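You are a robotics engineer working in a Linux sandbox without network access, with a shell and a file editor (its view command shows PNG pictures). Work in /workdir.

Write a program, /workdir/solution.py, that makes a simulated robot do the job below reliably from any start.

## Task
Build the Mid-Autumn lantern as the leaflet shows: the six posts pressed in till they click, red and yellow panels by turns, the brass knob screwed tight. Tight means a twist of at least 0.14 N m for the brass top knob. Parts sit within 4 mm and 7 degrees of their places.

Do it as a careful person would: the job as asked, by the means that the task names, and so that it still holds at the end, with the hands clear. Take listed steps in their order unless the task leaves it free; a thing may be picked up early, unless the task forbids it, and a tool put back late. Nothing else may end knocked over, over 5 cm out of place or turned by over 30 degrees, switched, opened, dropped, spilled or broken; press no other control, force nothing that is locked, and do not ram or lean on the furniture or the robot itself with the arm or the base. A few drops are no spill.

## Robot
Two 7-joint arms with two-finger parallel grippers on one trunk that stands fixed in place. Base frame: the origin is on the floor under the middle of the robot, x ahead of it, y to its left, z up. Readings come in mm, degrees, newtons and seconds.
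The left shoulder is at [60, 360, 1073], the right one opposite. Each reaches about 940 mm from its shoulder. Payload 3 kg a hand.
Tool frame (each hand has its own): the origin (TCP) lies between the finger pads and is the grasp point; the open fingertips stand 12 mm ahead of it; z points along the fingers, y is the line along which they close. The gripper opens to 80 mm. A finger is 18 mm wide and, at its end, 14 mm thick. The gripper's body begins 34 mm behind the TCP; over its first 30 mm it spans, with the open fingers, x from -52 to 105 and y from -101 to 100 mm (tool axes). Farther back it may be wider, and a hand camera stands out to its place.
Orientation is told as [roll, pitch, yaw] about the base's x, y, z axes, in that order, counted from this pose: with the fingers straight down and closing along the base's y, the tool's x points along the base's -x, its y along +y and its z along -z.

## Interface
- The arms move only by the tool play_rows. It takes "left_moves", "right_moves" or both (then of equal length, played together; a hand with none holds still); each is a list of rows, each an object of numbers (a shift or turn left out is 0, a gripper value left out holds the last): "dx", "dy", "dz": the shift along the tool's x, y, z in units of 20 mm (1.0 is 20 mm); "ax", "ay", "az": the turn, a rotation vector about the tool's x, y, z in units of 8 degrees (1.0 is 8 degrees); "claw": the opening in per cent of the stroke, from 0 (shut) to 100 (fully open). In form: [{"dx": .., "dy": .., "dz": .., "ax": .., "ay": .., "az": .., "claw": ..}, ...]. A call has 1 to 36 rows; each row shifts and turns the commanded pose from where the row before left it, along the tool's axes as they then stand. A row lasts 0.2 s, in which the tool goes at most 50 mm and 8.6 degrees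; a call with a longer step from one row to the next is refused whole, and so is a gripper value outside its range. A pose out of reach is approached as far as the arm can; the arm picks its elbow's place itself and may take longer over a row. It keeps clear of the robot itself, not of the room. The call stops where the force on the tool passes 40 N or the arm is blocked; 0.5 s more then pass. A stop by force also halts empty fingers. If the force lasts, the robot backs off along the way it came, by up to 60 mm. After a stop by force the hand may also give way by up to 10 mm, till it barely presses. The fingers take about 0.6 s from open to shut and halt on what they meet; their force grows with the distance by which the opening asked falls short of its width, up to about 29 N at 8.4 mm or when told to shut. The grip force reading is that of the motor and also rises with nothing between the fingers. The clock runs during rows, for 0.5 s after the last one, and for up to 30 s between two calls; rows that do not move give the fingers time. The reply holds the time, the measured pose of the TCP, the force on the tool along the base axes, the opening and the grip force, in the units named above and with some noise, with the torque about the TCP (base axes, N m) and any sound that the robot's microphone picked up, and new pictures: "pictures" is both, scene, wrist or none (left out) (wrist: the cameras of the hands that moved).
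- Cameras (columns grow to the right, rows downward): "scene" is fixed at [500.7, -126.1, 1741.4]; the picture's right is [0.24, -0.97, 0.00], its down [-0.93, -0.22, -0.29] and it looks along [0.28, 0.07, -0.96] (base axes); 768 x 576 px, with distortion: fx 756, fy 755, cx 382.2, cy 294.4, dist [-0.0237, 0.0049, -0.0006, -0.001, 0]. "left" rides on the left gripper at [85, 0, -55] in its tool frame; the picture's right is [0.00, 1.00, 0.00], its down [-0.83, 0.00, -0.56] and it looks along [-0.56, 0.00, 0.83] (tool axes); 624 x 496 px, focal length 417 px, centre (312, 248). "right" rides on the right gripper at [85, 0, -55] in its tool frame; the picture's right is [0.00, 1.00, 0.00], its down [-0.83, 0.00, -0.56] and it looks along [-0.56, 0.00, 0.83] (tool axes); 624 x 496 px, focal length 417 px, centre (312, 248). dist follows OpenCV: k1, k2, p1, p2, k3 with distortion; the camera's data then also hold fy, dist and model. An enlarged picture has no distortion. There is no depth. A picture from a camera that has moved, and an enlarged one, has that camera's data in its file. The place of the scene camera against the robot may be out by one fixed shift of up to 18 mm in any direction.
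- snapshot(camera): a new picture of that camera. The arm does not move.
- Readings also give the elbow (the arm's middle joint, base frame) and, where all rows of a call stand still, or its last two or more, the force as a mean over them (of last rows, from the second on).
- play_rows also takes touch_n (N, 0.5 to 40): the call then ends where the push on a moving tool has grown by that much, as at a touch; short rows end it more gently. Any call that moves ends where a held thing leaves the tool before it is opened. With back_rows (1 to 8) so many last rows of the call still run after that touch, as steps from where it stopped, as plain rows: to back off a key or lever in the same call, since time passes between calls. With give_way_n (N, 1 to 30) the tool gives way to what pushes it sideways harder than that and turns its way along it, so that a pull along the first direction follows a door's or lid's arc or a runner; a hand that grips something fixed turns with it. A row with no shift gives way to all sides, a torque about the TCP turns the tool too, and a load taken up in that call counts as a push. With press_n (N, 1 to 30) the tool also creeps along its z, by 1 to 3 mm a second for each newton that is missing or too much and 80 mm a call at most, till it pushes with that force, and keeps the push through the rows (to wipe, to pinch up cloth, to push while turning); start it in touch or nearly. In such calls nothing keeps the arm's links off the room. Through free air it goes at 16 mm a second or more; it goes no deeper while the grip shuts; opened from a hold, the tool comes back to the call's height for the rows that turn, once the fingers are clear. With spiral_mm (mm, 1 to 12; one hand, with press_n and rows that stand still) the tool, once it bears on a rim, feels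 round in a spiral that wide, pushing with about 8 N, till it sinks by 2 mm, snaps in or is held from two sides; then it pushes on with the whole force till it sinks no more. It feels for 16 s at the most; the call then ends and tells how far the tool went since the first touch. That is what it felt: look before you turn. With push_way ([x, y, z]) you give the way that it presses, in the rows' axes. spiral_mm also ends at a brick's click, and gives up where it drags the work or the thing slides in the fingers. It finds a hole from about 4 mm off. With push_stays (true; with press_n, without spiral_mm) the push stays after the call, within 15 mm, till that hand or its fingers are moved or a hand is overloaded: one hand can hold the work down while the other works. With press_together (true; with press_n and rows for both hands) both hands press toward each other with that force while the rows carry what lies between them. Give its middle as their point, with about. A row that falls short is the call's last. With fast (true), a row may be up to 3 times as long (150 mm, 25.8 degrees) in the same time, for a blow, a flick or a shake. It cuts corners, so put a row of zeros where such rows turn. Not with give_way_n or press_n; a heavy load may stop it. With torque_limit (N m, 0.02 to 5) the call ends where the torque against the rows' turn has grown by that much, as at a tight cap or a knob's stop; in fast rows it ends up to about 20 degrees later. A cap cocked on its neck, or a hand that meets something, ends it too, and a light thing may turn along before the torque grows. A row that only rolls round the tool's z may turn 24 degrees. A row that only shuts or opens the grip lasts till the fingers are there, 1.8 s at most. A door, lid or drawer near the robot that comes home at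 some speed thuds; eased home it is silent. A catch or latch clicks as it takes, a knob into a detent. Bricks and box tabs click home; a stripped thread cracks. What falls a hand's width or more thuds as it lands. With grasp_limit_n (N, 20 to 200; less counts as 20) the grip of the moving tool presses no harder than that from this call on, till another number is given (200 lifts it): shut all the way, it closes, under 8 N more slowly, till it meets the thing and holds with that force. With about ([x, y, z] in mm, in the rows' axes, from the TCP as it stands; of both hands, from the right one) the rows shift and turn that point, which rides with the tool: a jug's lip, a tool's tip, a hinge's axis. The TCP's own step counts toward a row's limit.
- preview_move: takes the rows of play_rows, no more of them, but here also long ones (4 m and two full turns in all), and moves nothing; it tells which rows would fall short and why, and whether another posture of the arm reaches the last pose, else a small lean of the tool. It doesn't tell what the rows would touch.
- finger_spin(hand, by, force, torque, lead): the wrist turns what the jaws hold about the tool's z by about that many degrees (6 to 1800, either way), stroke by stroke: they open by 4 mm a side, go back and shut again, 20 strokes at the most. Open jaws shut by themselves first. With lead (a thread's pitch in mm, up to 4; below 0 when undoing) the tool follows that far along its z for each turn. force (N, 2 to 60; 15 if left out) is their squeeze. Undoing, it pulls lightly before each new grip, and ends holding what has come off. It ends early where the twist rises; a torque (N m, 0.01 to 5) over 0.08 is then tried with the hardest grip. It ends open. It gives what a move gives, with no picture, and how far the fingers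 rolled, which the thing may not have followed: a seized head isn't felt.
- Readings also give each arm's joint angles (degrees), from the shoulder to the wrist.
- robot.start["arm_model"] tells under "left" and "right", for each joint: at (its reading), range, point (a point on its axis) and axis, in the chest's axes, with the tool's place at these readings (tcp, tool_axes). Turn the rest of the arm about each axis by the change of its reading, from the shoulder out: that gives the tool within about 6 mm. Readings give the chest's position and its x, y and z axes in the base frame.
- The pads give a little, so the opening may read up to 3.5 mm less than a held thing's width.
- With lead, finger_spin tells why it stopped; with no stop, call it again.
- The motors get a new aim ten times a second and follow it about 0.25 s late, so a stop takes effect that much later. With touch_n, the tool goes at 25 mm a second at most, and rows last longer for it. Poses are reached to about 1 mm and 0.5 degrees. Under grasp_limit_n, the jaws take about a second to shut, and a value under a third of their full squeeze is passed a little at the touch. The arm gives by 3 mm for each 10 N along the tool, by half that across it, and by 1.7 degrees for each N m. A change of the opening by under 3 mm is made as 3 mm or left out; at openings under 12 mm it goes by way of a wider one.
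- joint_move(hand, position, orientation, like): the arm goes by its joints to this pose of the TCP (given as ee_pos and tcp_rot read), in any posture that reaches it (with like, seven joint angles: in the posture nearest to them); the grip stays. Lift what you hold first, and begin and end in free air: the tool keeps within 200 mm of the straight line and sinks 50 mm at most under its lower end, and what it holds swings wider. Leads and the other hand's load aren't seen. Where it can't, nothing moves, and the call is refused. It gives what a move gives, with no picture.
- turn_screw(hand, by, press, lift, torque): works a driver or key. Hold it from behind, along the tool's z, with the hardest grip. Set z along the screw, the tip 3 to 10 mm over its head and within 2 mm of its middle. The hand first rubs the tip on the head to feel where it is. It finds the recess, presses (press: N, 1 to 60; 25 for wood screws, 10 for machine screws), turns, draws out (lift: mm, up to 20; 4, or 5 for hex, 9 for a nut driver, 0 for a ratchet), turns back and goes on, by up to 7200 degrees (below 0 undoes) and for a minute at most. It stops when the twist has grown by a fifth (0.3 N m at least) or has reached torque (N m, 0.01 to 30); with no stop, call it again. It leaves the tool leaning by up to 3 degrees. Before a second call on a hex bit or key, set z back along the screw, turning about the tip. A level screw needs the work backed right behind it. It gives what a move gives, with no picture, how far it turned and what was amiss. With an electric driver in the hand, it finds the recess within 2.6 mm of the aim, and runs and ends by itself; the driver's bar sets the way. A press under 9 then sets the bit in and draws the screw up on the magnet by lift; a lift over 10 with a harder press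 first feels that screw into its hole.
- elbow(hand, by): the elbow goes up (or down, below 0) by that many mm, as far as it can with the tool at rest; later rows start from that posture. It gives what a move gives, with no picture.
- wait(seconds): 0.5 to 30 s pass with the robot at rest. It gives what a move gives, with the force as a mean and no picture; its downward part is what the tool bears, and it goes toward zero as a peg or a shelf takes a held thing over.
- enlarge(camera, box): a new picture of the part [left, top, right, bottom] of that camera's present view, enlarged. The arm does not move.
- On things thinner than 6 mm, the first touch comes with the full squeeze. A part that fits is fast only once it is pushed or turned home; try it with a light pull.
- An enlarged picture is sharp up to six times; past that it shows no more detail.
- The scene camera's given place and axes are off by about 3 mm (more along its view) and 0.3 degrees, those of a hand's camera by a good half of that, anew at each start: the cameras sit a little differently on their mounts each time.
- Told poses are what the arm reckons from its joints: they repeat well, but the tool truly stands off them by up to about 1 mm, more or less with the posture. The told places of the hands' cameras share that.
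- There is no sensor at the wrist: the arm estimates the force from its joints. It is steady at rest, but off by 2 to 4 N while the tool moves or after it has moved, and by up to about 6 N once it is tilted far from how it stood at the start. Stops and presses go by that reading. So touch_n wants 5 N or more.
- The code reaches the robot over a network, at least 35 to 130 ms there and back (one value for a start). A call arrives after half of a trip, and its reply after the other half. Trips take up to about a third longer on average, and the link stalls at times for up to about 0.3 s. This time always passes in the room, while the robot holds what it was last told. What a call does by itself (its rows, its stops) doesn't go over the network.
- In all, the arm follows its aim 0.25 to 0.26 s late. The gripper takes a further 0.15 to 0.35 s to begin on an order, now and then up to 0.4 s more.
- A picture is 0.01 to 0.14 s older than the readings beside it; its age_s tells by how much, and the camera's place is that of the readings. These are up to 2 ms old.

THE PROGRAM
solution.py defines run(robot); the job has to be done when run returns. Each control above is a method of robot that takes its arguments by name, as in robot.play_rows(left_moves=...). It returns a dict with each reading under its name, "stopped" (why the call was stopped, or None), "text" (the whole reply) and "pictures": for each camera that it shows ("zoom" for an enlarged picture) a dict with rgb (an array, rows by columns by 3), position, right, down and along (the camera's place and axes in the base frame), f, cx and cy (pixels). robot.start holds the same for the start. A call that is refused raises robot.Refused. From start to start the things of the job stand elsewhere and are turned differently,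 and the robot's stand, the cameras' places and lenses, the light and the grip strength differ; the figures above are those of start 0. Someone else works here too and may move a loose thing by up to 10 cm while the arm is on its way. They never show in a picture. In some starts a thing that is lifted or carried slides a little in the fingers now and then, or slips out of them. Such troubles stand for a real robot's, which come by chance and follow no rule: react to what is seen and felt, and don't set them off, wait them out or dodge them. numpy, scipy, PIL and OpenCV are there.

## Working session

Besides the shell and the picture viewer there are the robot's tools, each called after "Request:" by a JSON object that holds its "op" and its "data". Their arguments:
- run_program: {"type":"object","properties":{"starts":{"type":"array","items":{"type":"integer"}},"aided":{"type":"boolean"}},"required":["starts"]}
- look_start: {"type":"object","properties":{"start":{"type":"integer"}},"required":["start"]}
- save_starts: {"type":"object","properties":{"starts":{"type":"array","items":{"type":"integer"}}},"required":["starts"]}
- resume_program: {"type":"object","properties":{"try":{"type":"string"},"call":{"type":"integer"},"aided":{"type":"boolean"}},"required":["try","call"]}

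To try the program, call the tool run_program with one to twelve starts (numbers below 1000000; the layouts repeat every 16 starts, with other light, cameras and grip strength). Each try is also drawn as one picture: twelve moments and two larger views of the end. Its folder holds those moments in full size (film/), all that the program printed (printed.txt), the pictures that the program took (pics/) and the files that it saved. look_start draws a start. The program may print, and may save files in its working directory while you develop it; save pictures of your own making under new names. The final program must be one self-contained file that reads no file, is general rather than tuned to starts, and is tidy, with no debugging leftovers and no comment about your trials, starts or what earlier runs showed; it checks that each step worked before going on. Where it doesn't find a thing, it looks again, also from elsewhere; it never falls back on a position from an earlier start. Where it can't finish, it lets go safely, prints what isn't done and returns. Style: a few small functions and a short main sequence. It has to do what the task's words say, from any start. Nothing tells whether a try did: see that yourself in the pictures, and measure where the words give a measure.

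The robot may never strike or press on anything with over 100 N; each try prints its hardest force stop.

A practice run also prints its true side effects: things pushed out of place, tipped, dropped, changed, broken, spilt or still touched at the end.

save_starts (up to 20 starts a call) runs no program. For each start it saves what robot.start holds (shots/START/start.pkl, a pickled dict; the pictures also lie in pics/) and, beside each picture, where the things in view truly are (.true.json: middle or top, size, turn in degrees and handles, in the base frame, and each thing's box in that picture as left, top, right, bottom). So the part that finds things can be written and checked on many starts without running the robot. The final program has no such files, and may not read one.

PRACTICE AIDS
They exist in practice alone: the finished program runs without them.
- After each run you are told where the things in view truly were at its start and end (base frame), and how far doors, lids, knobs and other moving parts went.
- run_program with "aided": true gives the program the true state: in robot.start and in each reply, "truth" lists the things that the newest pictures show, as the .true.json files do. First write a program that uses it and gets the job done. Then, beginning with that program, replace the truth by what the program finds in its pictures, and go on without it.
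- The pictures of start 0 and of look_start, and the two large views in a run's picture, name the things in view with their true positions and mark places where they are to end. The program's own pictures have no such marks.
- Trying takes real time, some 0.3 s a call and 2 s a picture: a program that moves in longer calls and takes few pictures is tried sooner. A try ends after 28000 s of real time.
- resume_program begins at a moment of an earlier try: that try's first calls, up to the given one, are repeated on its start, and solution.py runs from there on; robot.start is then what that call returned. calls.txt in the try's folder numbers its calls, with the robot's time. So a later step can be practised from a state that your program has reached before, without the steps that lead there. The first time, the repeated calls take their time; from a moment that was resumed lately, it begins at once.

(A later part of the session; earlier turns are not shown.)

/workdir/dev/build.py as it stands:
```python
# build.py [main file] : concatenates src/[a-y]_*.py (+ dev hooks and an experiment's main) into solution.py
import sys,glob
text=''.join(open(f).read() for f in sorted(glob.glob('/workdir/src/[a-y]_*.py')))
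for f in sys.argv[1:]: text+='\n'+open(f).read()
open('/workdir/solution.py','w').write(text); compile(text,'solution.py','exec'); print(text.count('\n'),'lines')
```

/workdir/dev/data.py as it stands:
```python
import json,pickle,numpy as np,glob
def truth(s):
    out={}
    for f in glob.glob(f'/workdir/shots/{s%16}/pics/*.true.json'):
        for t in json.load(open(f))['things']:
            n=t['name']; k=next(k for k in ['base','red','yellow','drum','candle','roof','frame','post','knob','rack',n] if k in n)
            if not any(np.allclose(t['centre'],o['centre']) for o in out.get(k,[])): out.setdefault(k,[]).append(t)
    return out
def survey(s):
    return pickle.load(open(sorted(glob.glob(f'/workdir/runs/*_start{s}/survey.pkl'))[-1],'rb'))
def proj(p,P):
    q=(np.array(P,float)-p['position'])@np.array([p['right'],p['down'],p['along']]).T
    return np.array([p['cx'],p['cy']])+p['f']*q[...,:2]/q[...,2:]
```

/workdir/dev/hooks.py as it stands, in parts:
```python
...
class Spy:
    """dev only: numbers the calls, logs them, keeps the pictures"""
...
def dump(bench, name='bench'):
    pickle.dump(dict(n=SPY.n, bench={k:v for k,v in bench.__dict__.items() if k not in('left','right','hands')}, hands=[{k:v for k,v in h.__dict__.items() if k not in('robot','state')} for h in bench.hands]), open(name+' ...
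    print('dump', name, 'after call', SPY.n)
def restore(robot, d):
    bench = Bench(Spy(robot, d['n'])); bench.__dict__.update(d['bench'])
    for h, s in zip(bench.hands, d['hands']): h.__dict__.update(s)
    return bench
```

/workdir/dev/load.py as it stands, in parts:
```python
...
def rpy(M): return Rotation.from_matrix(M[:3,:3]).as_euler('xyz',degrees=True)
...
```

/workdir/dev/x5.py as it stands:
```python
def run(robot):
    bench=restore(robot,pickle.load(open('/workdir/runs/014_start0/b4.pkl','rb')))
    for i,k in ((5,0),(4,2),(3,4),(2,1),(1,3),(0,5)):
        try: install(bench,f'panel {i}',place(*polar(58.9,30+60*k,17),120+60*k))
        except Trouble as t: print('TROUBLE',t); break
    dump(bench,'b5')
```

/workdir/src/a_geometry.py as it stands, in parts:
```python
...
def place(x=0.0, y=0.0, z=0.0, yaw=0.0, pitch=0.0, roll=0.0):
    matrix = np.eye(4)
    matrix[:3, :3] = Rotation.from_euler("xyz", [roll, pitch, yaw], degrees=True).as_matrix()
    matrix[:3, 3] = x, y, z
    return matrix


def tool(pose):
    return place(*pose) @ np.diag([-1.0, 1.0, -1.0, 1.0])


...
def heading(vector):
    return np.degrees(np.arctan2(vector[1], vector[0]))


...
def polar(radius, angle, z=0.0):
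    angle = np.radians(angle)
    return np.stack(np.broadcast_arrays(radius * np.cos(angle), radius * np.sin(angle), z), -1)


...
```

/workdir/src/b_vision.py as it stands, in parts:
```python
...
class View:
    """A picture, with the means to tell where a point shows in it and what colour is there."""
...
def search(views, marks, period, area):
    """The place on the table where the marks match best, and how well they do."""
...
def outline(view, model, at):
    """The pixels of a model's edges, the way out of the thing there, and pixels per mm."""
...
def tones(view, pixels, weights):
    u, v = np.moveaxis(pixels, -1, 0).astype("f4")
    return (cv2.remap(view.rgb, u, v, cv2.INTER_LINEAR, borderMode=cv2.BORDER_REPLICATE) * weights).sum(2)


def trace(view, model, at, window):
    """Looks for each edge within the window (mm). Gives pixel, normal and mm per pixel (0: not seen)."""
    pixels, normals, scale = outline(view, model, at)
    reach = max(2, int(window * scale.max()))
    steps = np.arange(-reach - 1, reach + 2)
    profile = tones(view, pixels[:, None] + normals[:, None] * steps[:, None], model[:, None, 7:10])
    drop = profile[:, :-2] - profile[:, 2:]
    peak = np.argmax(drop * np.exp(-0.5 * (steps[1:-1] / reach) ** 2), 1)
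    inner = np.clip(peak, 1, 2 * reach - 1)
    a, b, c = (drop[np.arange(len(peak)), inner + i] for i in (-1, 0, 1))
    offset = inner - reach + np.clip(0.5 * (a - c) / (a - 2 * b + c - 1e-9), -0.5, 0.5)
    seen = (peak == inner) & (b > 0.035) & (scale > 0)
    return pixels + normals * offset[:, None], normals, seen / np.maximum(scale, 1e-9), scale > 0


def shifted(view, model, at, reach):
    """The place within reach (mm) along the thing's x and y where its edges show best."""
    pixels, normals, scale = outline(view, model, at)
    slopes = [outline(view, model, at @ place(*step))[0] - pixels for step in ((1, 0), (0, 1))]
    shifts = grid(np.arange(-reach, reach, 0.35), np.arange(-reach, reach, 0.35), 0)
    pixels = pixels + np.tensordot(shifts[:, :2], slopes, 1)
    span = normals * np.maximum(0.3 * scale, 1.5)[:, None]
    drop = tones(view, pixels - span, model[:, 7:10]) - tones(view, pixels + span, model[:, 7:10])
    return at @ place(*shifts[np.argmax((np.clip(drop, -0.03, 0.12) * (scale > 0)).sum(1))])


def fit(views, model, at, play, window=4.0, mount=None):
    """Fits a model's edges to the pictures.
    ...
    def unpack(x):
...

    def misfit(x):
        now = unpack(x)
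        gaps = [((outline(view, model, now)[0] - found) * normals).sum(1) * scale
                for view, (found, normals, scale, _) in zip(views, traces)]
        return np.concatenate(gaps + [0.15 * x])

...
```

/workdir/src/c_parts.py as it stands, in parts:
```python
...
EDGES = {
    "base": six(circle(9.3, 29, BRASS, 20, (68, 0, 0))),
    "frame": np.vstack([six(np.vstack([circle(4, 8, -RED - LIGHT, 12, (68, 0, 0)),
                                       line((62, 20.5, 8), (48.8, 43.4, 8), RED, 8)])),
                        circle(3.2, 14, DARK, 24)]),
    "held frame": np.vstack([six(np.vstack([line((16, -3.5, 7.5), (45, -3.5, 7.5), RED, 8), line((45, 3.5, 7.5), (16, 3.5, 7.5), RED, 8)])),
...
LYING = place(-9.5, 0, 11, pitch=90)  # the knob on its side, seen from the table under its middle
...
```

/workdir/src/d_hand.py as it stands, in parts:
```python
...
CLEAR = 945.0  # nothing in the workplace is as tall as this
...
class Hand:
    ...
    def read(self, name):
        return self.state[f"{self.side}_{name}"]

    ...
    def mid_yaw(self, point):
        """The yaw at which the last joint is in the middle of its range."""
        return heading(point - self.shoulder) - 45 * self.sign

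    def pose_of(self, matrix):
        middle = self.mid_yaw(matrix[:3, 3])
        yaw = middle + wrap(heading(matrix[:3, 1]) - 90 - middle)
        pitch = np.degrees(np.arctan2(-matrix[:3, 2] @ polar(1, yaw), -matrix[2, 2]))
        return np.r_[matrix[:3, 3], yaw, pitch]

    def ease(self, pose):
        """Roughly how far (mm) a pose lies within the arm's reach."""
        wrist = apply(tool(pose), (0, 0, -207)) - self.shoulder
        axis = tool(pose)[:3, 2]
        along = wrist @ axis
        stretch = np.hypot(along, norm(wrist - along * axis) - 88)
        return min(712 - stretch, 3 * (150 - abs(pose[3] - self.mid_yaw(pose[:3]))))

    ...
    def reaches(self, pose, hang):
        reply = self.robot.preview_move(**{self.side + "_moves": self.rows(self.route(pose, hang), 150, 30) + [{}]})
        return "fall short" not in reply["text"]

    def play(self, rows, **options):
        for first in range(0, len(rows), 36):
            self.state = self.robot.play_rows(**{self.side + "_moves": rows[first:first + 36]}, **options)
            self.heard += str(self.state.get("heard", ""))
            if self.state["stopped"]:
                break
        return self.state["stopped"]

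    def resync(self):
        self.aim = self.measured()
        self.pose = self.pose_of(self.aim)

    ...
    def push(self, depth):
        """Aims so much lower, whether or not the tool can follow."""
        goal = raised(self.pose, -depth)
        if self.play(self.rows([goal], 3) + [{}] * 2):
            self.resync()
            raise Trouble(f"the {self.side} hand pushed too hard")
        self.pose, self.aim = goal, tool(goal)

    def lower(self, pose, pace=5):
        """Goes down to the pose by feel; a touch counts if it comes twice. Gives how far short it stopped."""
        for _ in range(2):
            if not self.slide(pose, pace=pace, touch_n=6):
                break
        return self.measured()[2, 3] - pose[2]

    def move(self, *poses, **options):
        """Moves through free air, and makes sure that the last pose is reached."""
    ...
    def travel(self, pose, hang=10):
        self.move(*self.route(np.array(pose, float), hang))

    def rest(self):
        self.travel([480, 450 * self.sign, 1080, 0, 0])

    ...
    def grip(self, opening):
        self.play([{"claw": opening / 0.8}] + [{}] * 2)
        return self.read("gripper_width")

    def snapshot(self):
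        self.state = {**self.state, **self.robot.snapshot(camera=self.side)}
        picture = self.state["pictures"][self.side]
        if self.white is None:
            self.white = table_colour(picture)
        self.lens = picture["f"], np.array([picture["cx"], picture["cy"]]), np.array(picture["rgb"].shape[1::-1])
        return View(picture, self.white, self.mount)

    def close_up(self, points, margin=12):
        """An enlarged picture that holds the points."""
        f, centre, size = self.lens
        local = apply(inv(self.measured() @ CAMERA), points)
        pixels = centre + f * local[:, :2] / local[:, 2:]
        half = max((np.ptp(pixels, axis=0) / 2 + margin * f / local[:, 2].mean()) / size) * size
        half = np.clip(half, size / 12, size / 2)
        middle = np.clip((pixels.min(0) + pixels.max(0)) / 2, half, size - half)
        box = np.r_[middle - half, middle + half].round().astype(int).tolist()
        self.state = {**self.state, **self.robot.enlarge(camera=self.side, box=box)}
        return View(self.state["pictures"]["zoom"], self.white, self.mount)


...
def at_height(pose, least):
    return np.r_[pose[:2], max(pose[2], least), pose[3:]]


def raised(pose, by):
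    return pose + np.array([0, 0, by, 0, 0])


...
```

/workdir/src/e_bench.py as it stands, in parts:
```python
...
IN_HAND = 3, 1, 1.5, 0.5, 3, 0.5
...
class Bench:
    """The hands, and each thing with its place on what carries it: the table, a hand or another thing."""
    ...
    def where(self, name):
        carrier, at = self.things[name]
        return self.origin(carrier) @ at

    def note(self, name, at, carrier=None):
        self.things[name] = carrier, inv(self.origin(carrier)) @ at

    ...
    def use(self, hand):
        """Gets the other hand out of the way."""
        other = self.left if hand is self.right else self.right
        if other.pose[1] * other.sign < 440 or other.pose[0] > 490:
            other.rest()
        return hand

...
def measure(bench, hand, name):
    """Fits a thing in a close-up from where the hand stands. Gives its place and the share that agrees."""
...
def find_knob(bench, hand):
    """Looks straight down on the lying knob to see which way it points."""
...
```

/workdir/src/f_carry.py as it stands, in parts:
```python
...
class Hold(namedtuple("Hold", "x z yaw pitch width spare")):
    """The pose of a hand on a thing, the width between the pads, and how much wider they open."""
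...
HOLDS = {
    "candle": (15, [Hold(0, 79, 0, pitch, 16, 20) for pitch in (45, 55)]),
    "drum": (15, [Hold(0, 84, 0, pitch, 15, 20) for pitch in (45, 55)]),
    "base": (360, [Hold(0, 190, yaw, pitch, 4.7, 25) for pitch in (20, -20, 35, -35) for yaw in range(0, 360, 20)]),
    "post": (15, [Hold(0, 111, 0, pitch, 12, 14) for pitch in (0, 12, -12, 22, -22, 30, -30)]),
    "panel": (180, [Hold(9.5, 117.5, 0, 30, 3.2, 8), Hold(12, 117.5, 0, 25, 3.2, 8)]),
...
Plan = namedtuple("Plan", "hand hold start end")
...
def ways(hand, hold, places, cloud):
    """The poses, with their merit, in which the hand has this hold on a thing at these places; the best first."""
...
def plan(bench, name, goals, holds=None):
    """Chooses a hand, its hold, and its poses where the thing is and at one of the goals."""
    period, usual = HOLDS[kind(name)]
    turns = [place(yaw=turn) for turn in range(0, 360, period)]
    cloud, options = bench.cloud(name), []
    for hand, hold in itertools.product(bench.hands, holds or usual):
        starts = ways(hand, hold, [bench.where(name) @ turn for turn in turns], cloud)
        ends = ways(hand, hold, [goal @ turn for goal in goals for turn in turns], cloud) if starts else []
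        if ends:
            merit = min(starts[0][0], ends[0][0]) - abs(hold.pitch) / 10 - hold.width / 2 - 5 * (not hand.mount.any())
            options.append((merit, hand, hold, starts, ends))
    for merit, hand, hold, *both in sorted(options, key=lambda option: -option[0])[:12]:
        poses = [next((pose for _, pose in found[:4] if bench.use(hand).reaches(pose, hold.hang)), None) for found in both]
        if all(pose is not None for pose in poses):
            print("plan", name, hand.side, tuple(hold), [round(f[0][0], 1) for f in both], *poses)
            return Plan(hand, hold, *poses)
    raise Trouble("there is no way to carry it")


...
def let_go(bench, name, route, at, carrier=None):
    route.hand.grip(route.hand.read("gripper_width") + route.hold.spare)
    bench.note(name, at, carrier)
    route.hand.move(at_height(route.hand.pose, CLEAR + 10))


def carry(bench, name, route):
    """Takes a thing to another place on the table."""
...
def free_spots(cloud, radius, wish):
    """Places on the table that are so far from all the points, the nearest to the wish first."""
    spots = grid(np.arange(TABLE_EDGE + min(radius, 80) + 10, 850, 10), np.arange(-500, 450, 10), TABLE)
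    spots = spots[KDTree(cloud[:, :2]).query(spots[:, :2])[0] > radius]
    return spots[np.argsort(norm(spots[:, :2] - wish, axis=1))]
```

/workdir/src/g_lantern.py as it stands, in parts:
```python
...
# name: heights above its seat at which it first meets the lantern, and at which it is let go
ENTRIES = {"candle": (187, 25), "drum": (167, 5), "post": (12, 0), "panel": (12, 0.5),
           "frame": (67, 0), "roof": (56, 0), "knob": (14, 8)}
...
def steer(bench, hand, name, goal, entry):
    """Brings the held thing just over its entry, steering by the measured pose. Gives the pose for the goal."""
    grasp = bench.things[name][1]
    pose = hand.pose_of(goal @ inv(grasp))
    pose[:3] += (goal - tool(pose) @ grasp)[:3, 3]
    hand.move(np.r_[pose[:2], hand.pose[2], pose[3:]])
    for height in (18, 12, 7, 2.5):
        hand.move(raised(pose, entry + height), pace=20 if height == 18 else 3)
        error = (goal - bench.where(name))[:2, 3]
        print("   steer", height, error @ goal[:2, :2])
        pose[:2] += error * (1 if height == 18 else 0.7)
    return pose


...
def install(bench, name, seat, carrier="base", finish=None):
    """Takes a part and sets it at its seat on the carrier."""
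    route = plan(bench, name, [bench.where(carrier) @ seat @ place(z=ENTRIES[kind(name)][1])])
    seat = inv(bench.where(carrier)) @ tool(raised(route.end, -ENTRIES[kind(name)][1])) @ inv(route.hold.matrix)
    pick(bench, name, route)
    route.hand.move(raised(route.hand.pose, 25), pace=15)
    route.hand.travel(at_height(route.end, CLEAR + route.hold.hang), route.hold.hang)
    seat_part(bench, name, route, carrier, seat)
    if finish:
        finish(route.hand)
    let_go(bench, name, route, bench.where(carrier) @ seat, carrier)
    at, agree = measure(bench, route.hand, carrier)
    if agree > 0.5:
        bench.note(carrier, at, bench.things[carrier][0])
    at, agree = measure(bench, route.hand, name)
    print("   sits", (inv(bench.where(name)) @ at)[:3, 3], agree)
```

View /workdir/tmp/m.png

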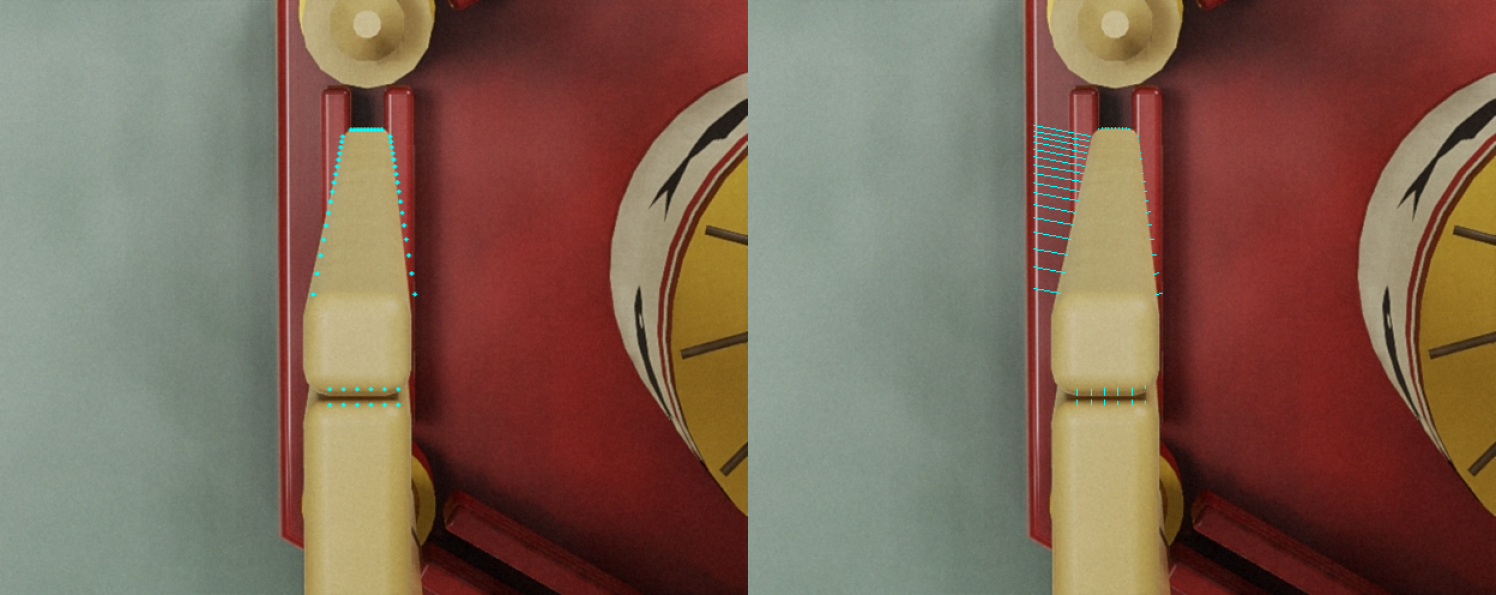

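```bash
cd /workdir && python - <<'E'
s=open('src/b_vision.py').read()
a=s.index('def trace('); b=s.index('def shifted(')
s=s[:a]+'''def trace(view, model, at, window):
    """Looks for each edge within the window (mm). Gives pixel, normal, mm per pixel (0: not seen) and if in view."""
    pixels, normals, scale = outline(view, model, at)
    reach = np.maximum(window * scale, 2)[:, None]
    stride = np.ceil(reach / 9)
    steps = np.arange(-11, 12) * stride
    profile = tones(view, pixels[:, None] + normals[:, None] * steps[..., None], model[:, None, 7:10])
    drop, steps = profile[:, :-2] - profile[:, 2:], steps[:, 1:-1]
    peak = np.argmax(np.where(abs(steps) <= reach, drop * np.exp(-0.5 * (steps / reach) ** 2), -9), 1)
    a, b, c = (drop[np.arange(len(peak)), peak + i] for i in (-1, 0, 1))
    offset = stride[:, 0] * (peak - 10 + np.clip(0.5 * (a - c) / (a - 2 * b + c - 1e-9), -0.5, 0.5))
    seen = (b > 0.9 * np.maximum(a, c)) & (b > 0.035) & (scale > 0)
    return pixels + normals * offset[:, None], normals, seen / np.maximum(scale, 1e-9), scale > 0


'''+s[b:]
a=s.index('    def misfit(x):')
s=s[:a]+'''    def gaps(x):
        now = unpack(x)
        return np.concatenate([((outline(view, model, now)[0] - found) * normals).sum(1) * scale
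                               for view, (found, normals, scale, _) in zip(views, traces)])

    x = np.zeros(free.sum())
    for width in window * np.array([1, 0.7, 0.45, 0.25, 0.15]) + 0.2:
        traces = [trace(view, model, unpack(x), width) for view in views]
        soft = lambda gap: width / 4 * np.sign(gap) * np.sqrt(np.log1p((4 * gap / width) ** 2))
        x = least_squares(lambda x: np.r_[soft(gaps(x)), 0.15 * x], x, diff_step=1e-4, x_scale=1 / play[free]).x
    seen, shown = (np.concatenate([t[i] for t in traces]) for i in (2, 3))
    agree = (seen > 0) & (abs(gaps(x)) < 0.25 + 0.5 * seen)
    return unpack(x), agree.sum() / max(shown.sum(), 0.4 * len(shown))
'''
open('src/b_vision.py','w').write(s)
s=open('src/d_hand.py').read()
s=s.replace('''        self.state = {**self.state, **self.robot.snapshot(camera=self.side)}
        picture = self.state["pictures"][self.side]
''','''        picture = self.robot.snapshot(camera=self.side)["pictures"][self.side]
''')
s=s.replace('''        self.state = {**self.state, **self.robot.enlarge(camera=self.side, box=box)}
        return View(self.state["pictures"]["zoom"], self.white, self.mount)''','''        return View(self.robot.enlarge(camera=self.side, box=box)["pictures"]["zoom"], self.white, self.mount)''')
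open('src/d_hand.py','w').write(s)
E
grep -n "fit \[.*,.*\]" runs/012_start0/log.txt
cat > tmp/a.py <<'E'
exec(open('/workdir/dev/load.py').read())
import re,time
for run,n,p,h in (('017',261,[654.2, 71.4, 992.7,145,29.8],(9.5,0,117.5,0,30)),('017',273,[653.8, 72.0, 992.0,145.3,29.9],(9.5,0,117.5,0,30)),('015',263,[652.6, 71.9, 991.3,145.3,25.1,.3],(10.5,0,117,0,25)),('015',287,[570.3, 34.1, 992.5,85.2,25.1,.2],(10.5,0,117,0,25))):
    v=view(run,n); at=tool(p)@inv(tool(h)); m=EDGES['held panel']; t=time.time()
    a2,ag=fit([v],m,shifted(v,m,at,6),IN_HAND,3); d=inv(at)@a2; print(d[:3,3],rpy(d),ag,time.time()-t)
L=[l for l in open('/workdir/runs/012_start0/log.txt') if re.search(r'fit \[\d+, ',l)]
for l,name in ((L[1],'frame'),(L[3],'base')):
    ns=eval(re.search(r'\[.*?\]',l).group()); vs=[view('012',n,np.zeros(6)) for n in ns]
    p=[float(a) for a in re.findall(r'\[(.*?)\]',l)[1].split()]; y=float(re.findall(r'\[(.*?)\]',l)[2].split()[2])
    at=place(p[0]+4,p[1]-3,720,y+2); mount=np.zeros(6)
    at,_=fit(vs,EDGES[name],at,(9,9,0,0,0,4),7); at,ag=fit(vs,EDGES[name],at,(3,3,.5,0,0,2),4,mount); print(name,at[:3,3],rpy(at),mount,ag)
E
python tmp/a.py; grep mount runs/012_start0/printed.txt
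```

```text
23:   fit [16, 18, 20, 22] [654.76  75.   720.  ] rpy[ 0.    0.   30.04] moved[-0.84  0.    0.  ] agree 0.41
24:   fit [16, 18, 20, 22] [655.15  74.93 719.99] rpy[ 0.    0.   30.07] moved[ 0.39 -0.08 -0.01] agree 0.93
126:   fit [105, 107, 109, 111] [631.88  22.45 720.  ] rpy[ 0.    0.   25.62] moved[1.76 2.51 0.  ] agree 0.40
127:   fit [105, 107, 109, 111] [631.17  20.29 719.96] rpy[ 0.    0.   25.58] moved[-0.71 -2.16 -0.04] agree 0.77
[-0.83  0.03 -0.54] [ 0.16  0.09 -0.01] 0.9629629629629629 0.17815566062927246
[-1.86 -0.56  3.85] [-0.2   0.2   0.03] 0.8518518518518519 0.11420464515686035
[4.1  0.36 0.9 ] [ 0.15 -0.26 -0.03] 0.9791666666666666 0.08647465705871582
[-4.2   0.58 -0.24] [ 0.2   0.29 -0.04] 1.0 0.11131072044372559
frame [655.16  74.93 719.97] [ 0.    0.   30.07] [ 0.5  -1.33 -1.33  0.08  0.06 -0.02] 0.9201388888888888
base [631.17  20.29 719.97] [ 0.    0.   25.58] [ 1.1   1.1  -0.57  0.03 -0.14 -0.06] 0.76875
left mount [ 0.52 -1.32 -1.36  0.08  0.07 -0.02] 0.9305555555555556 [655.15  74.93 719.99] 30.068027753530707
right mount [ 1.09  1.05 -0.57  0.04 -0.14 -0.06] 0.76875 [631.17  20.29 719.96] 25.576460973419792
```

```bash
cd /workdir && python - <<'E'
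s=open('src/g_lantern.py').read()
s=s.replace('''        hand.move(raised(pose, entry + height), pace=20 if height == 18 else 3)
''','''        if hand.lower(raised(pose, entry + height), 25 if height == 18 else 3) > 3:
            break
''')
open('src/g_lantern.py','w').write(s)
E
python dev/build.py dev/hooks.py dev/x5.py
```

```text
888 lines
```

Request:
{"op": "resume_program", "data": {"try": "014_start0", "call": 248}}

```text
start 0: the program ran to its end; ended at 621 s after 125 calls; force stops 0; side effects: none; picture: runs/018_start0/film.png
truly, at the start (base frame, mm): lantern base middle [824.0, -41.0, 822.0], turned -94.0 degrees; red silk panel middle [626.0, -97.0, 790.0], turned 9.0 degrees; yellow silk panel middle [644.0, -207.0, 790.0], turned 9.0 degrees; red silk panel middle [632.0, -132.0, 790.0], turned 9.0 degrees; shadow drum middle [664.0, 267.0, 759.0], turned 13.0 degrees; yellow silk panel middle [650.0, -244.0, 790.0], turned 9.0 degrees; red silk panel middle [638.0, -169.0, 790.0], turned 9.0 degrees; yellow silk panel middle [657.0, -284.0, 790.0], turned 9.0 degrees; green lantern roof middle [805.0, 195.0, 741.0], turned -90.0 degrees; electric candle middle [674.0, 192.0, 762.0], turned 8.0 degrees; six-sided top frame middle [655.0, 75.0, 727.0], turned -90.0 degrees; bamboo post middle [755.0, -202.0, 797.0], turned 3.0 degrees; bamboo post middle [757.0, -244.0, 797.0], turned 3.0 degrees; bamboo post middle [759.0, -286.0, 797.0], turned 3.0 degrees; bamboo post middle [761.0, -328.0, 797.0], turned 3.0 degrees; bamboo post middle [763.0, -370.0, 797.0], turned 3.0 degrees
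truly, at the end (base frame, mm): lantern base middle [628.0, 18.0, 822.0], turned -95.0 degrees; red silk panel middle [659.0, 63.0, 794.0], turned 145.0 degrees; yellow silk panel middle [603.0, 71.0, 794.0], turned 25.0 degrees; red silk panel middle [573.0, 22.0, 794.0], turned 85.0 degrees; shadow drum middle [628.0, 17.0, 797.0], turned -53.0 degrees; yellow silk panel middle [595.0, -30.0, 794.0], turned -35.0 degrees; red silk panel middle [652.0, -36.0, 794.0], turned 25.0 degrees; yellow silk panel middle [656.0, -282.0, 790.0], turned 9.0 degrees; green lantern roof middle [805.0, 195.0, 741.0], turned -90.0 degrees; six-sided top frame middle [640.0, 229.0, 727.0], turned 60.0 degrees; bamboo post middle [689.0, 46.0, 802.0], turned 10.0 degrees; bamboo post middle [633.0, 85.0, 803.0], turned -21.0 degrees; bamboo post middle [572.0, 56.0, 802.0], turned -20.0 degrees; bamboo post middle [566.0, -11.0, 802.0], turned -20.0 degrees; bamboo post middle [622.0, -50.0, 802.0], turned -19.0 degrees; bamboo post middle [683.0, -21.0, 803.0], turned 24.0 degrees
plan panel 5 right (9.5, 117.5, 0, 30, 3.2, 8) [8.2, 7.0] [635.19 -94.21 849.5   10.1   30.  ] [653.41  71.29 854.96 145.12  30.  ]
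picked panel 5 3.2
   in hand [-0.55  0.62 -0.47] 0.9629629629629629
   steer 18 [ 1.37 -0.6 ]
   steer 12 [0.52 0.27]
   steer 7 [ 0.06 -0.29]
   steer 2.5 [-0.06  0.23]
   short 0.6988235803983116 [0.5, 0.8, 1.7]
   sits [-0.15  7.84  0.  ] 1.0
plan panel 4 left (12, 117.5, 0, 25, 3.2, 8) [10.8, 6.7] [ 620.69 -135.39  849.5  -169.9    25.  ] [567.89  11.02 854.96 -94.82  25.  ]
picked panel 4 3.2
   in hand [-0.08 -0.64 -0.08] 1.0
   steer 18 [-0.87  0.65]
   steer 12 [ 0.22 -0.36]
   steer 7 [-0.09 -0.28]
   steer 2.5 [-0.17 -0.49]
   short 0.45639712446120484 [-0.4, 0.5, -0.2]
   sits [-0.36  7.65  0.  ] 1.0
plan panel 3 left (9.5, 117.5, 0, 30, 3.2, 8) [10.6, 7.7] [ 629.82 -172.36  849.5  -169.9    30.  ] [ 644.02  -39.55  854.96 -154.78   30.  ]
picked panel 3 3.2
   in hand [-0.57 -0.74 -0.47] 1.0
   steer 18 [-0.16 -1.08]
   steer 12 [ 0.08 -0.09]
   steer 7 [ 0.31 -0.08]
   steer 2.5 [ 0.17 -0.13]
   short 0.0399987143243834 [0.4, 0.3, 0.1]
   sits [-0.13  0.32  0.  ] 1.0
plan panel 2 left (9.5, 117.5, 0, 30, 3.2, 8) [10.3, 7.7] [ 636.48 -209.77  849.5  -169.9    30.  ] [ 594.26   66.77  854.96 -154.94   30.  ]
picked panel 2 3.2
   in hand [-0.14 -0.6  -0.68] 1.0
   steer 18 [-0.11 -0.97]
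   steer 12 [ 0.32 -0.51]
   steer 7 [ 0.14 -0.2 ]
   steer 2.5 [ 0.22 -0.02]
   short 0.2615969118801331 [1.1, 0.1, -0.9]
   sits [-0.96  0.19  0.  ] 1.0
plan panel 1 right (9.5, 117.5, 0, 30, 3.2, 8) [10.5, 7.4] [ 643.14 -247.18  849.5   190.1    30.  ] [586.35 -25.41 854.96 145.35  30.  ]
picked panel 1 3.2
   in hand [ 0.73  0.63 -0.12] 1.0
   steer 18 [-0.29  0.31]
   steer 12 [ 0.53 -0.34]
   steer 7 [0.01 0.39]
   steer 2.5 [-0.07  0.34]
   short -0.9862377234106816 [-0.2, 0.3, 3.2]
   sits [-0.52 -1.36  0.  ] 0.875
TROUBLE there is no way to carry it
dump b5 after call 373
```

```bash
cd /workdir && cat >> dev/load.py <<'E'
class FakeRobot:
    start={f'{s}_{k}':v for s,y in(('left',450),('right',-450)) for k,v in(('ee_pos',[480,y,1080]),('tcp_rot',[0,0,0]),('gripper_width',80))}
E
cat > tmp/a.py <<'E'
exec(open('/workdir/dev/load.py').read())
h=Hand(FakeRobot(),'right')
def slot_ease(B,k):
    best=-99
    for hold in HOLDS['panel'][1]:
        for t in (0,180):
            p=h.pose_of(B@place(*polar(58.9,30+60*k,17),120+60*k+t)@hold.matrix)
            best=max(best,min(h.ease(p),h.ease(at_height(p,CLEAR+hold.hang))))
    return best
for x in (630,650):
  for y in (-100,-40,20,60,100):
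    th=heading(np.array([x-60,y+360]))
    print(x,y,round(th),[int(min(slot_ease(place(x,y,720,th+d),k) for k in range(6))) for d in range(-30,30,5)])
E
python tmp/a.py; grep -c . runs/018_start0/log.txt; awk '{print}' runs/018_start0/log.txt | grep -o '\[[0-9.]*s\]' | tr -d '[]s' | paste -sd+ | bc
```

```text
630 -100 25 [19, 21, 23, 26, 29, 33, 29, 25, 22, 20, 19, 19]
630 -40 29 [-6, -4, -2, 0, 3, 8, 13, 14, 0, -5, -6, -6]
630 20 34 [-36, -34, -32, -30, -26, -22, -17, -11, -5, -14, -29, -36]
630 60 36 [-58, -57, -54, -52, -48, -44, -35, -21, -7, -14, -28, -43]
630 100 39 [-57, -72, -78, -75, -64, -50, -36, -22, -8, -13, -28, -43]
650 -100 24 [2, 3, 5, 8, 12, 16, 21, 14, 5, 3, 2, 1]
650 -40 28 [-22, -21, -19, -16, -13, -8, -3, 1, 0, -15, -23, -23]
650 20 33 [-52, -51, -48, -46, -42, -38, -33, -21, -7, -14, -29, -43]
650 60 35 [-57, -72, -70, -67, -64, -50, -36, -22, -8, -13, -28, -43]
650 100 38 [-57, -71, -86, -78, -64, -50, -36, -22, -8, -13, -28, -42]
150bash: bc: command not found
```

```bash
cd /workdir && cat > dev/x6.py <<'E'
def run(robot):
    bench=Bench(Spy(robot)); bench.left.rest(); h=bench.right; h.rest(); h.travel([620,-150,1062,50,0])
    for x,y in ((700,20),(590,20),(660,85),(700,-60)):
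        th=heading(np.array([x-60,y+360])); s=''
        for d in (-125,-120,-115,-110,-105,-100,40,50,60,70,80,90,190,195,200,205,210,215):
            p=np.array([x,y,855,th+d,30.]); s+=f' {d}:{"Y" if h.reaches(p,117) else "n"}{int(h.ease(p))}'
        print(x,y,s)
E
python dev/build.py dev/hooks.py dev/x6.py
```

```text
889 lines
```

Request:
{"op": "run_program", "data": {"starts": [0]}}

```text
start 0: the program ran to its end; ended at 15 s after 75 calls; force stops 0; side effects: none; picture: runs/019_start0/film.png
truly, at the start (base frame, mm): lantern base middle [824.0, -41.0, 822.0], turned -94.0 degrees; red silk panel middle [626.0, -97.0, 790.0], turned 9.0 degrees; yellow silk panel middle [644.0, -207.0, 790.0], turned 9.0 degrees; red silk panel middle [632.0, -132.0, 790.0], turned 9.0 degrees; shadow drum middle [664.0, 267.0, 759.0], turned 13.0 degrees; yellow silk panel middle [650.0, -244.0, 790.0], turned 9.0 degrees; red silk panel middle [638.0, -169.0, 790.0], turned 9.0 degrees; yellow silk panel middle [657.0, -284.0, 790.0], turned 9.0 degrees; green lantern roof middle [805.0, 195.0, 741.0], turned -90.0 degrees; electric candle middle [674.0, 192.0, 762.0], turned 8.0 degrees; six-sided top frame middle [655.0, 75.0, 727.0], turned -90.0 degrees; bamboo post middle [755.0, -202.0, 797.0], turned 3.0 degrees; bamboo post middle [757.0, -244.0, 797.0], turned 3.0 degrees; bamboo post middle [759.0, -286.0, 797.0], turned 3.0 degrees; bamboo post middle [761.0, -328.0, 797.0], turned 3.0 degrees; bamboo post middle [763.0, -370.0, 797.0], turned 3.0 degrees
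truly, at the end (base frame, mm): lantern base middle [824.0, -41.0, 822.0], turned -94.0 degrees; red silk panel middle [626.0, -97.0, 790.0], turned 9.0 degrees; yellow silk panel middle [644.0, -207.0, 790.0], turned 9.0 degrees; red silk panel middle [632.0, -132.0, 790.0], turned 9.0 degrees; shadow drum middle [664.0, 267.0, 759.0], turned 13.0 degrees; yellow silk panel middle [650.0, -244.0, 790.0], turned 9.0 degrees; red silk panel middle [638.0, -169.0, 790.0], turned 9.0 degrees; yellow silk panel middle [657.0, -284.0, 790.0], turned 9.0 degrees; green lantern roof middle [805.0, 195.0, 741.0], turned -90.0 degrees; electric candle middle [674.0, 192.0, 762.0], turned 8.0 degrees; six-sided top frame middle [655.0, 75.0, 727.0], turned -90.0 degrees; bamboo post middle [755.0, -202.0, 797.0], turned 3.0 degrees; bamboo post middle [757.0, -244.0, 797.0], turned 3.0 degrees; bamboo post middle [759.0, -286.0, 797.0], turned 3.0 degrees; bamboo post middle [761.0, -328.0, 797.0], turned 3.0 degrees; bamboo post middle [763.0, -370.0, 797.0], turned 3.0 degrees
700 20  -125:Y-60 -120:Y-45 -115:Y-30 -110:Y-15 -105:Y0 -100:Y15 40:n-34 50:n-20 60:n-5 70:n11 80:Y29 90:Y47 190:Y15 195:Y0 200:Y-15 205:Y-30 210:Y-45 215:Y-60
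590 20  -125:Y-60 -120:Y-45 -115:Y-30 -110:Y-15 -105:Y0 -100:Y15 40:Y57 50:Y70 60:Y86 70:Y102 80:Y120 90:Y138 190:Y15 195:Y0 200:Y-15 205:Y-30 210:Y-45 215:Y-60
660 85  -125:Y-60 -120:Y-45 -115:Y-30 -110:Y-15 -105:Y0 -100:Y15 40:n-36 50:n-23 60:n-7 70:n8 80:Y26 90:Y44 190:Y15 195:Y0 200:Y-15 205:Y-30 210:Y-45 215:Y-60
700 -60  -125:Y-60 -120:Y-45 -115:Y-30 -110:Y-15 -105:Y0 -100:Y15 40:n3 50:Y16 60:Y31 70:Y48 80:Y66 90:Y84 190:Y15 195:Y0 200:Y-15 205:Y-30 210:Y-45 215:Y-60
```

```bash
cd /workdir
python - <<'E'
s=open('src/d_hand.py').read()
s=s.replace("return min(712 - stretch, 3 * (150 - abs(pose[3] - self.mid_yaw(pose[:3]))))","return min(705 - stretch, 3 * (150 + min(abs(pose[4]), 30) * 0.7 - abs(pose[3] - self.mid_yaw(pose[:3]))))")
s=s.replace('''    def rest(self):
''','''    def resting(self):
        return self.pose[1] * self.sign > 440 and self.pose[0] < 490

    def rest(self):
''')
open('src/d_hand.py','w').write(s)
s=open('src/e_bench.py').read()
s=s.replace("if other.pose[1] * other.sign < 440 or other.pose[0] > 490:","if not other.resting():")
open('src/e_bench.py','w').write(s)
s=open('src/f_carry.py').read()
s=s.replace('''            merit = min(starts[0][0], ends[0][0]) - abs(hold.pitch) / 10 - hold.width / 2 - 5 * (not hand.mount.any())
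''','''            cost = abs(hold.pitch) / 10 + hold.width / 2 + 1.5 * hand.resting() + 5 * (not hand.mount.any())
            merit = min(starts[0][0], ends[0][0]) - cost
''')
s=s.replace('''    route.hand.grip(route.hand.read("gripper_width") + route.hold.spare)
''','''    width = route.hand.read("gripper_width")
    for spare in (3.4, route.hold.spare):  # the first gap is too narrow for the thing to topple in
        route.hand.grip(width + spare)
''')
open('src/f_carry.py','w').write(s)
s=open('src/g_lantern.py').read()
s=s.replace('"panel": (12, 0.5)','"panel": (12, -0.7)')
s+='''

def straighten(bench, name, route):
    """Stands a panel upright that leans in its slot."""
    hand, hold = route.hand, route.hold
    for _ in range(3):
        at, agree = measure(bench, hand, name)
        lean = (inv(bench.where(name)) @ at)[1, 3]
        print("   lean", lean, agree)
        if abs(lean) < 3 or agree < 0.5:
            return
        pose = hand.pose_of(bench.where(name) @ hold.matrix)
        hand.grip(23)
        hand.move(raised(pose, 32))
        if hand.lower(pose, 25) < 2:
            hand.grip(0)
            hand.push(1)
        let_go(bench, name, route, bench.where(name), "base")


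FLIP = Hold(4, 16.5, 0, 46, 21, 14)


def lay_knob_in_the_open(bench):
    """Lays the knob where, and the way that, a leaning hand can take it."""
    cloud = bench.cloud("lying knob")
    spot = free_spots(cloud, 115, bench.where("base")[:2, 3] + (20, 250))[0]
    goals = [place(*spot, yaw) for yaw in range(0, 360, 30)]
    merit = lambda goal: max([way[0] for hand in bench.hands for way in ways(hand, FLIP, [goal], cloud)], default=0)
    carry(bench, "lying knob", plan(bench, "lying knob", sorted(goals, key=merit)[-3:]))


def stand_knob(bench):
    """Takes the knob with the hand leaning one way, and sets it down with the hand leaning the other."""
    for last in (False, False, True):
        find_knob(bench, bench.left if bench.where("lying knob")[1, 3] > 0 else bench.right)
        spot = bench.where("lying knob")[:3, 3]
        goals = [place(*spot + (0, 0, 3), yaw, 16) @ inv(LYING) for yaw in range(0, 360, 30)]
        try:
            route = plan(bench, "lying knob", goals, [FLIP])
            break
        except Trouble:
            if last:
                raise
            lay_knob_in_the_open(bench)
    carry(bench, "lying knob", route)
    del bench.things["lying knob"]
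    bench.note("knob", place(*spot))


def screw_tight(hand):
    for _ in range(3):
        hand.state = hand.robot.finger_spin(hand=hand.side, by=1800, force=15, torque=0.19, lead=1)
        print(hand.state["text"])
        hand.resync()
        if hand.state["stopped"]:
            break
'''
s=s.replace('''    print("   sits", (inv(bench.where(name)) @ at)[:3, 3], agree)
''','''    print("   sits", (inv(bench.where(name)) @ at)[:3, 3], agree)
    return route
''')
open('src/g_lantern.py','w').write(s)
E
cat > dev/x5.py <<'E'
def run(robot):
    bench=restore(robot,pickle.load(open('/workdir/runs/018_start0/b5.pkl','rb')))
    try:
        i,k=0,5
        route=install(bench,f'panel {i}',place(*polar(58.9,30+60*k,17),120+60*k)); straighten(bench,'panel 0',route)
        for n,h in (('panel 5',bench.right),('panel 4',bench.left)):
            pose=h.pose_of(bench.where(n)@route.hold.matrix); bench.use(h).travel(at_height(pose,955)); straighten(bench,n,Plan(h,route.hold,None,None))
        dump(bench,'b6')
        install(bench,'frame',place(z=137))
        dump(bench,'b7')
        install(bench,'roof',place(z=148))
        dump(bench,'b8')
    except Trouble as t: print('TROUBLE',t)
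E
python dev/build.py dev/hooks.py dev/x5.py
```

```text
959 lines
```

Request:
{"op": "resume_program", "data": {"try": "018_start0", "call": 373}}

```text
start 0: the program ran to its end; ended at 890 s after 178 calls; force stops 0; side effects: none; picture: runs/020_start0/film.png
truly, at the start (base frame, mm): lantern base middle [824.0, -41.0, 822.0], turned -94.0 degrees; red silk panel middle [626.0, -97.0, 790.0], turned 9.0 degrees; yellow silk panel middle [644.0, -207.0, 790.0], turned 9.0 degrees; red silk panel middle [632.0, -132.0, 790.0], turned 9.0 degrees; shadow drum middle [664.0, 267.0, 759.0], turned 13.0 degrees; yellow silk panel middle [650.0, -244.0, 790.0], turned 9.0 degrees; red silk panel middle [638.0, -169.0, 790.0], turned 9.0 degrees; yellow silk panel middle [657.0, -284.0, 790.0], turned 9.0 degrees; green lantern roof middle [805.0, 195.0, 741.0], turned -90.0 degrees; electric candle middle [674.0, 192.0, 762.0], turned 8.0 degrees; six-sided top frame middle [655.0, 75.0, 727.0], turned -90.0 degrees; bamboo post middle [755.0, -202.0, 797.0], turned 3.0 degrees; bamboo post middle [757.0, -244.0, 797.0], turned 3.0 degrees; bamboo post middle [759.0, -286.0, 797.0], turned 3.0 degrees; bamboo post middle [761.0, -328.0, 797.0], turned 3.0 degrees; bamboo post middle [763.0, -370.0, 797.0], turned 3.0 degrees
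truly, at the end (base frame, mm): lantern base middle [626.0, 18.0, 822.0], turned -94.0 degrees; green lantern roof middle [625.0, 17.0, 892.0], turned -72.0 degrees; six-sided top frame middle [626.0, 18.0, 864.0], turned -34.0 degrees; bamboo post middle [564.0, -12.0, 802.0], turned -19.0 degrees; brass top knob middle [676.0, -100.0, 731.0], turned -177.0 degrees; panel rack middle [641.0, -189.0, 736.0], turned -81.0 degrees; toffee middle [612.0, -540.0, 728.0], turned -90.0 degrees; post rack middle [759.0, -307.0, 734.0], turned -87.0 degrees; nougat middle [696.0, -540.0, 728.0], turned -90.0 degrees; lantern leaflet middle [1014.0, -120.0, 853.0], turned -90.0 degrees
plan panel 0 right (9.5, 117.5, 0, 30, 3.2, 8) [11.0, 1.5] [ 649.81 -284.59  849.5   190.1    30.  ] [685.54   3.33 853.76 -94.85  30.  ]
picked panel 0 3.2
   in hand [ 0.54  0.01 -0.18] 1.0
   steer 18 [ 0.94 -0.26]
   steer 12 [ 0.05 -0.43]
   steer 7 [-0.21  0.25]
   steer 2.5 [-0.1   0.16]
   short -1.4557458771449774 [2.1, -0.8, 2.1]
   sits [-0.12 -1.05  0.  ] 1.0
   lean -1.0347505899969747 1.0
   lean 7.304727599636749 0.975
   lean -7.96203130689787 0.975
   lean -7.987467384790648 1.0
   lean 7.547573133672245 1.0
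   lean -7.488529073823884 0.975
   lean 2.062150858127893 0.925
dump b6 after call 452
plan frame left (34, 13.5, 0, 0, 6.2, 14) [11.2, 11.0] [656.98 199.25 733.24 -60.14  -0.09] [ 596.94    3.05  870.46 -154.86    0.  ]
picked frame 7.2
   in hand [-0.46 -0.27 -0.32] 0.7685185185185185
   steer 18 [-0.59 -0.93]
   steer 12 [-0.58  0.28]
   steer 7 [ 0.55 -0.14]
   steer 2.5 [0.45 0.12]
   short 0.33953660092015525 [-0.5, 0.4, -0.1]
   sits [-0.74  0.47  0.  ] 0.6153846153846154
dump b7 after call 478
plan roof left (0, 44.2, 0, 12, 25, 20) [10.5, 11.2] [ 808.7  193.2  764.2 -195.    12. ] [ 627.56   18.34  912.16 -184.51   12.  ]
picked roof 23.8
   in hand [-2.98  0.03  0.13] 0.7391304347826086
   steer 18 [0.19 0.71]
   steer 12 [-0.55 -0.06]
   steer 7 [-0.56  0.04]
   steer 2.5 [ 0.05 -0.11]
   short 3.273596935979981 [-0.3, 0.6, -1.8]
   in hand [-3.11 -0.18 -0.11] 0.717391304347826
   steer 18 [-0.56  0.66]
   steer 12 [-0.24  0.39]
   steer 7 [ 0.13 -0.56]
   steer 2.5 [-0.14  0.32]
   short 3.020569740431938 [-1.5, 0.1, -1.4]
   in hand [-3.86  0.18  0.21] 0.6956521739130435
   steer 18 [-0.86  0.36]
   steer 12 [-0.11  0.13]
   steer 7 [-0.03  0.33]
   steer 2.5 [0.14 0.44]
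   short 3.283903007879303 [-1.2, -0.1, -1.0]
   in hand [-3.78  0.19  0.25] 0.717391304347826
   steer 18 [-1.08  0.13]
   steer 12 [ 0.08 -0.48]
   steer 7 [0.22 0.31]
   steer 2.5 [0.12 0.3 ]
   short 3.526208402035195 [-1.7, 0.9, -1.6]
   in hand [-1.58 -0.04 -1.5 ] 0.7083333333333334
   steer 18 [0.33 0.43]
   steer 12 [0.19 0.92]
   steer 7 [ 0.32 -0.68]
   steer 2.5 [-0.12 -0.21]
   short 1.8586522137244401 [-3.3, 0.3, 2.8]
   sits [3.2 0.9 0. ] 0.5681818181818182
dump b8 after call 551
```

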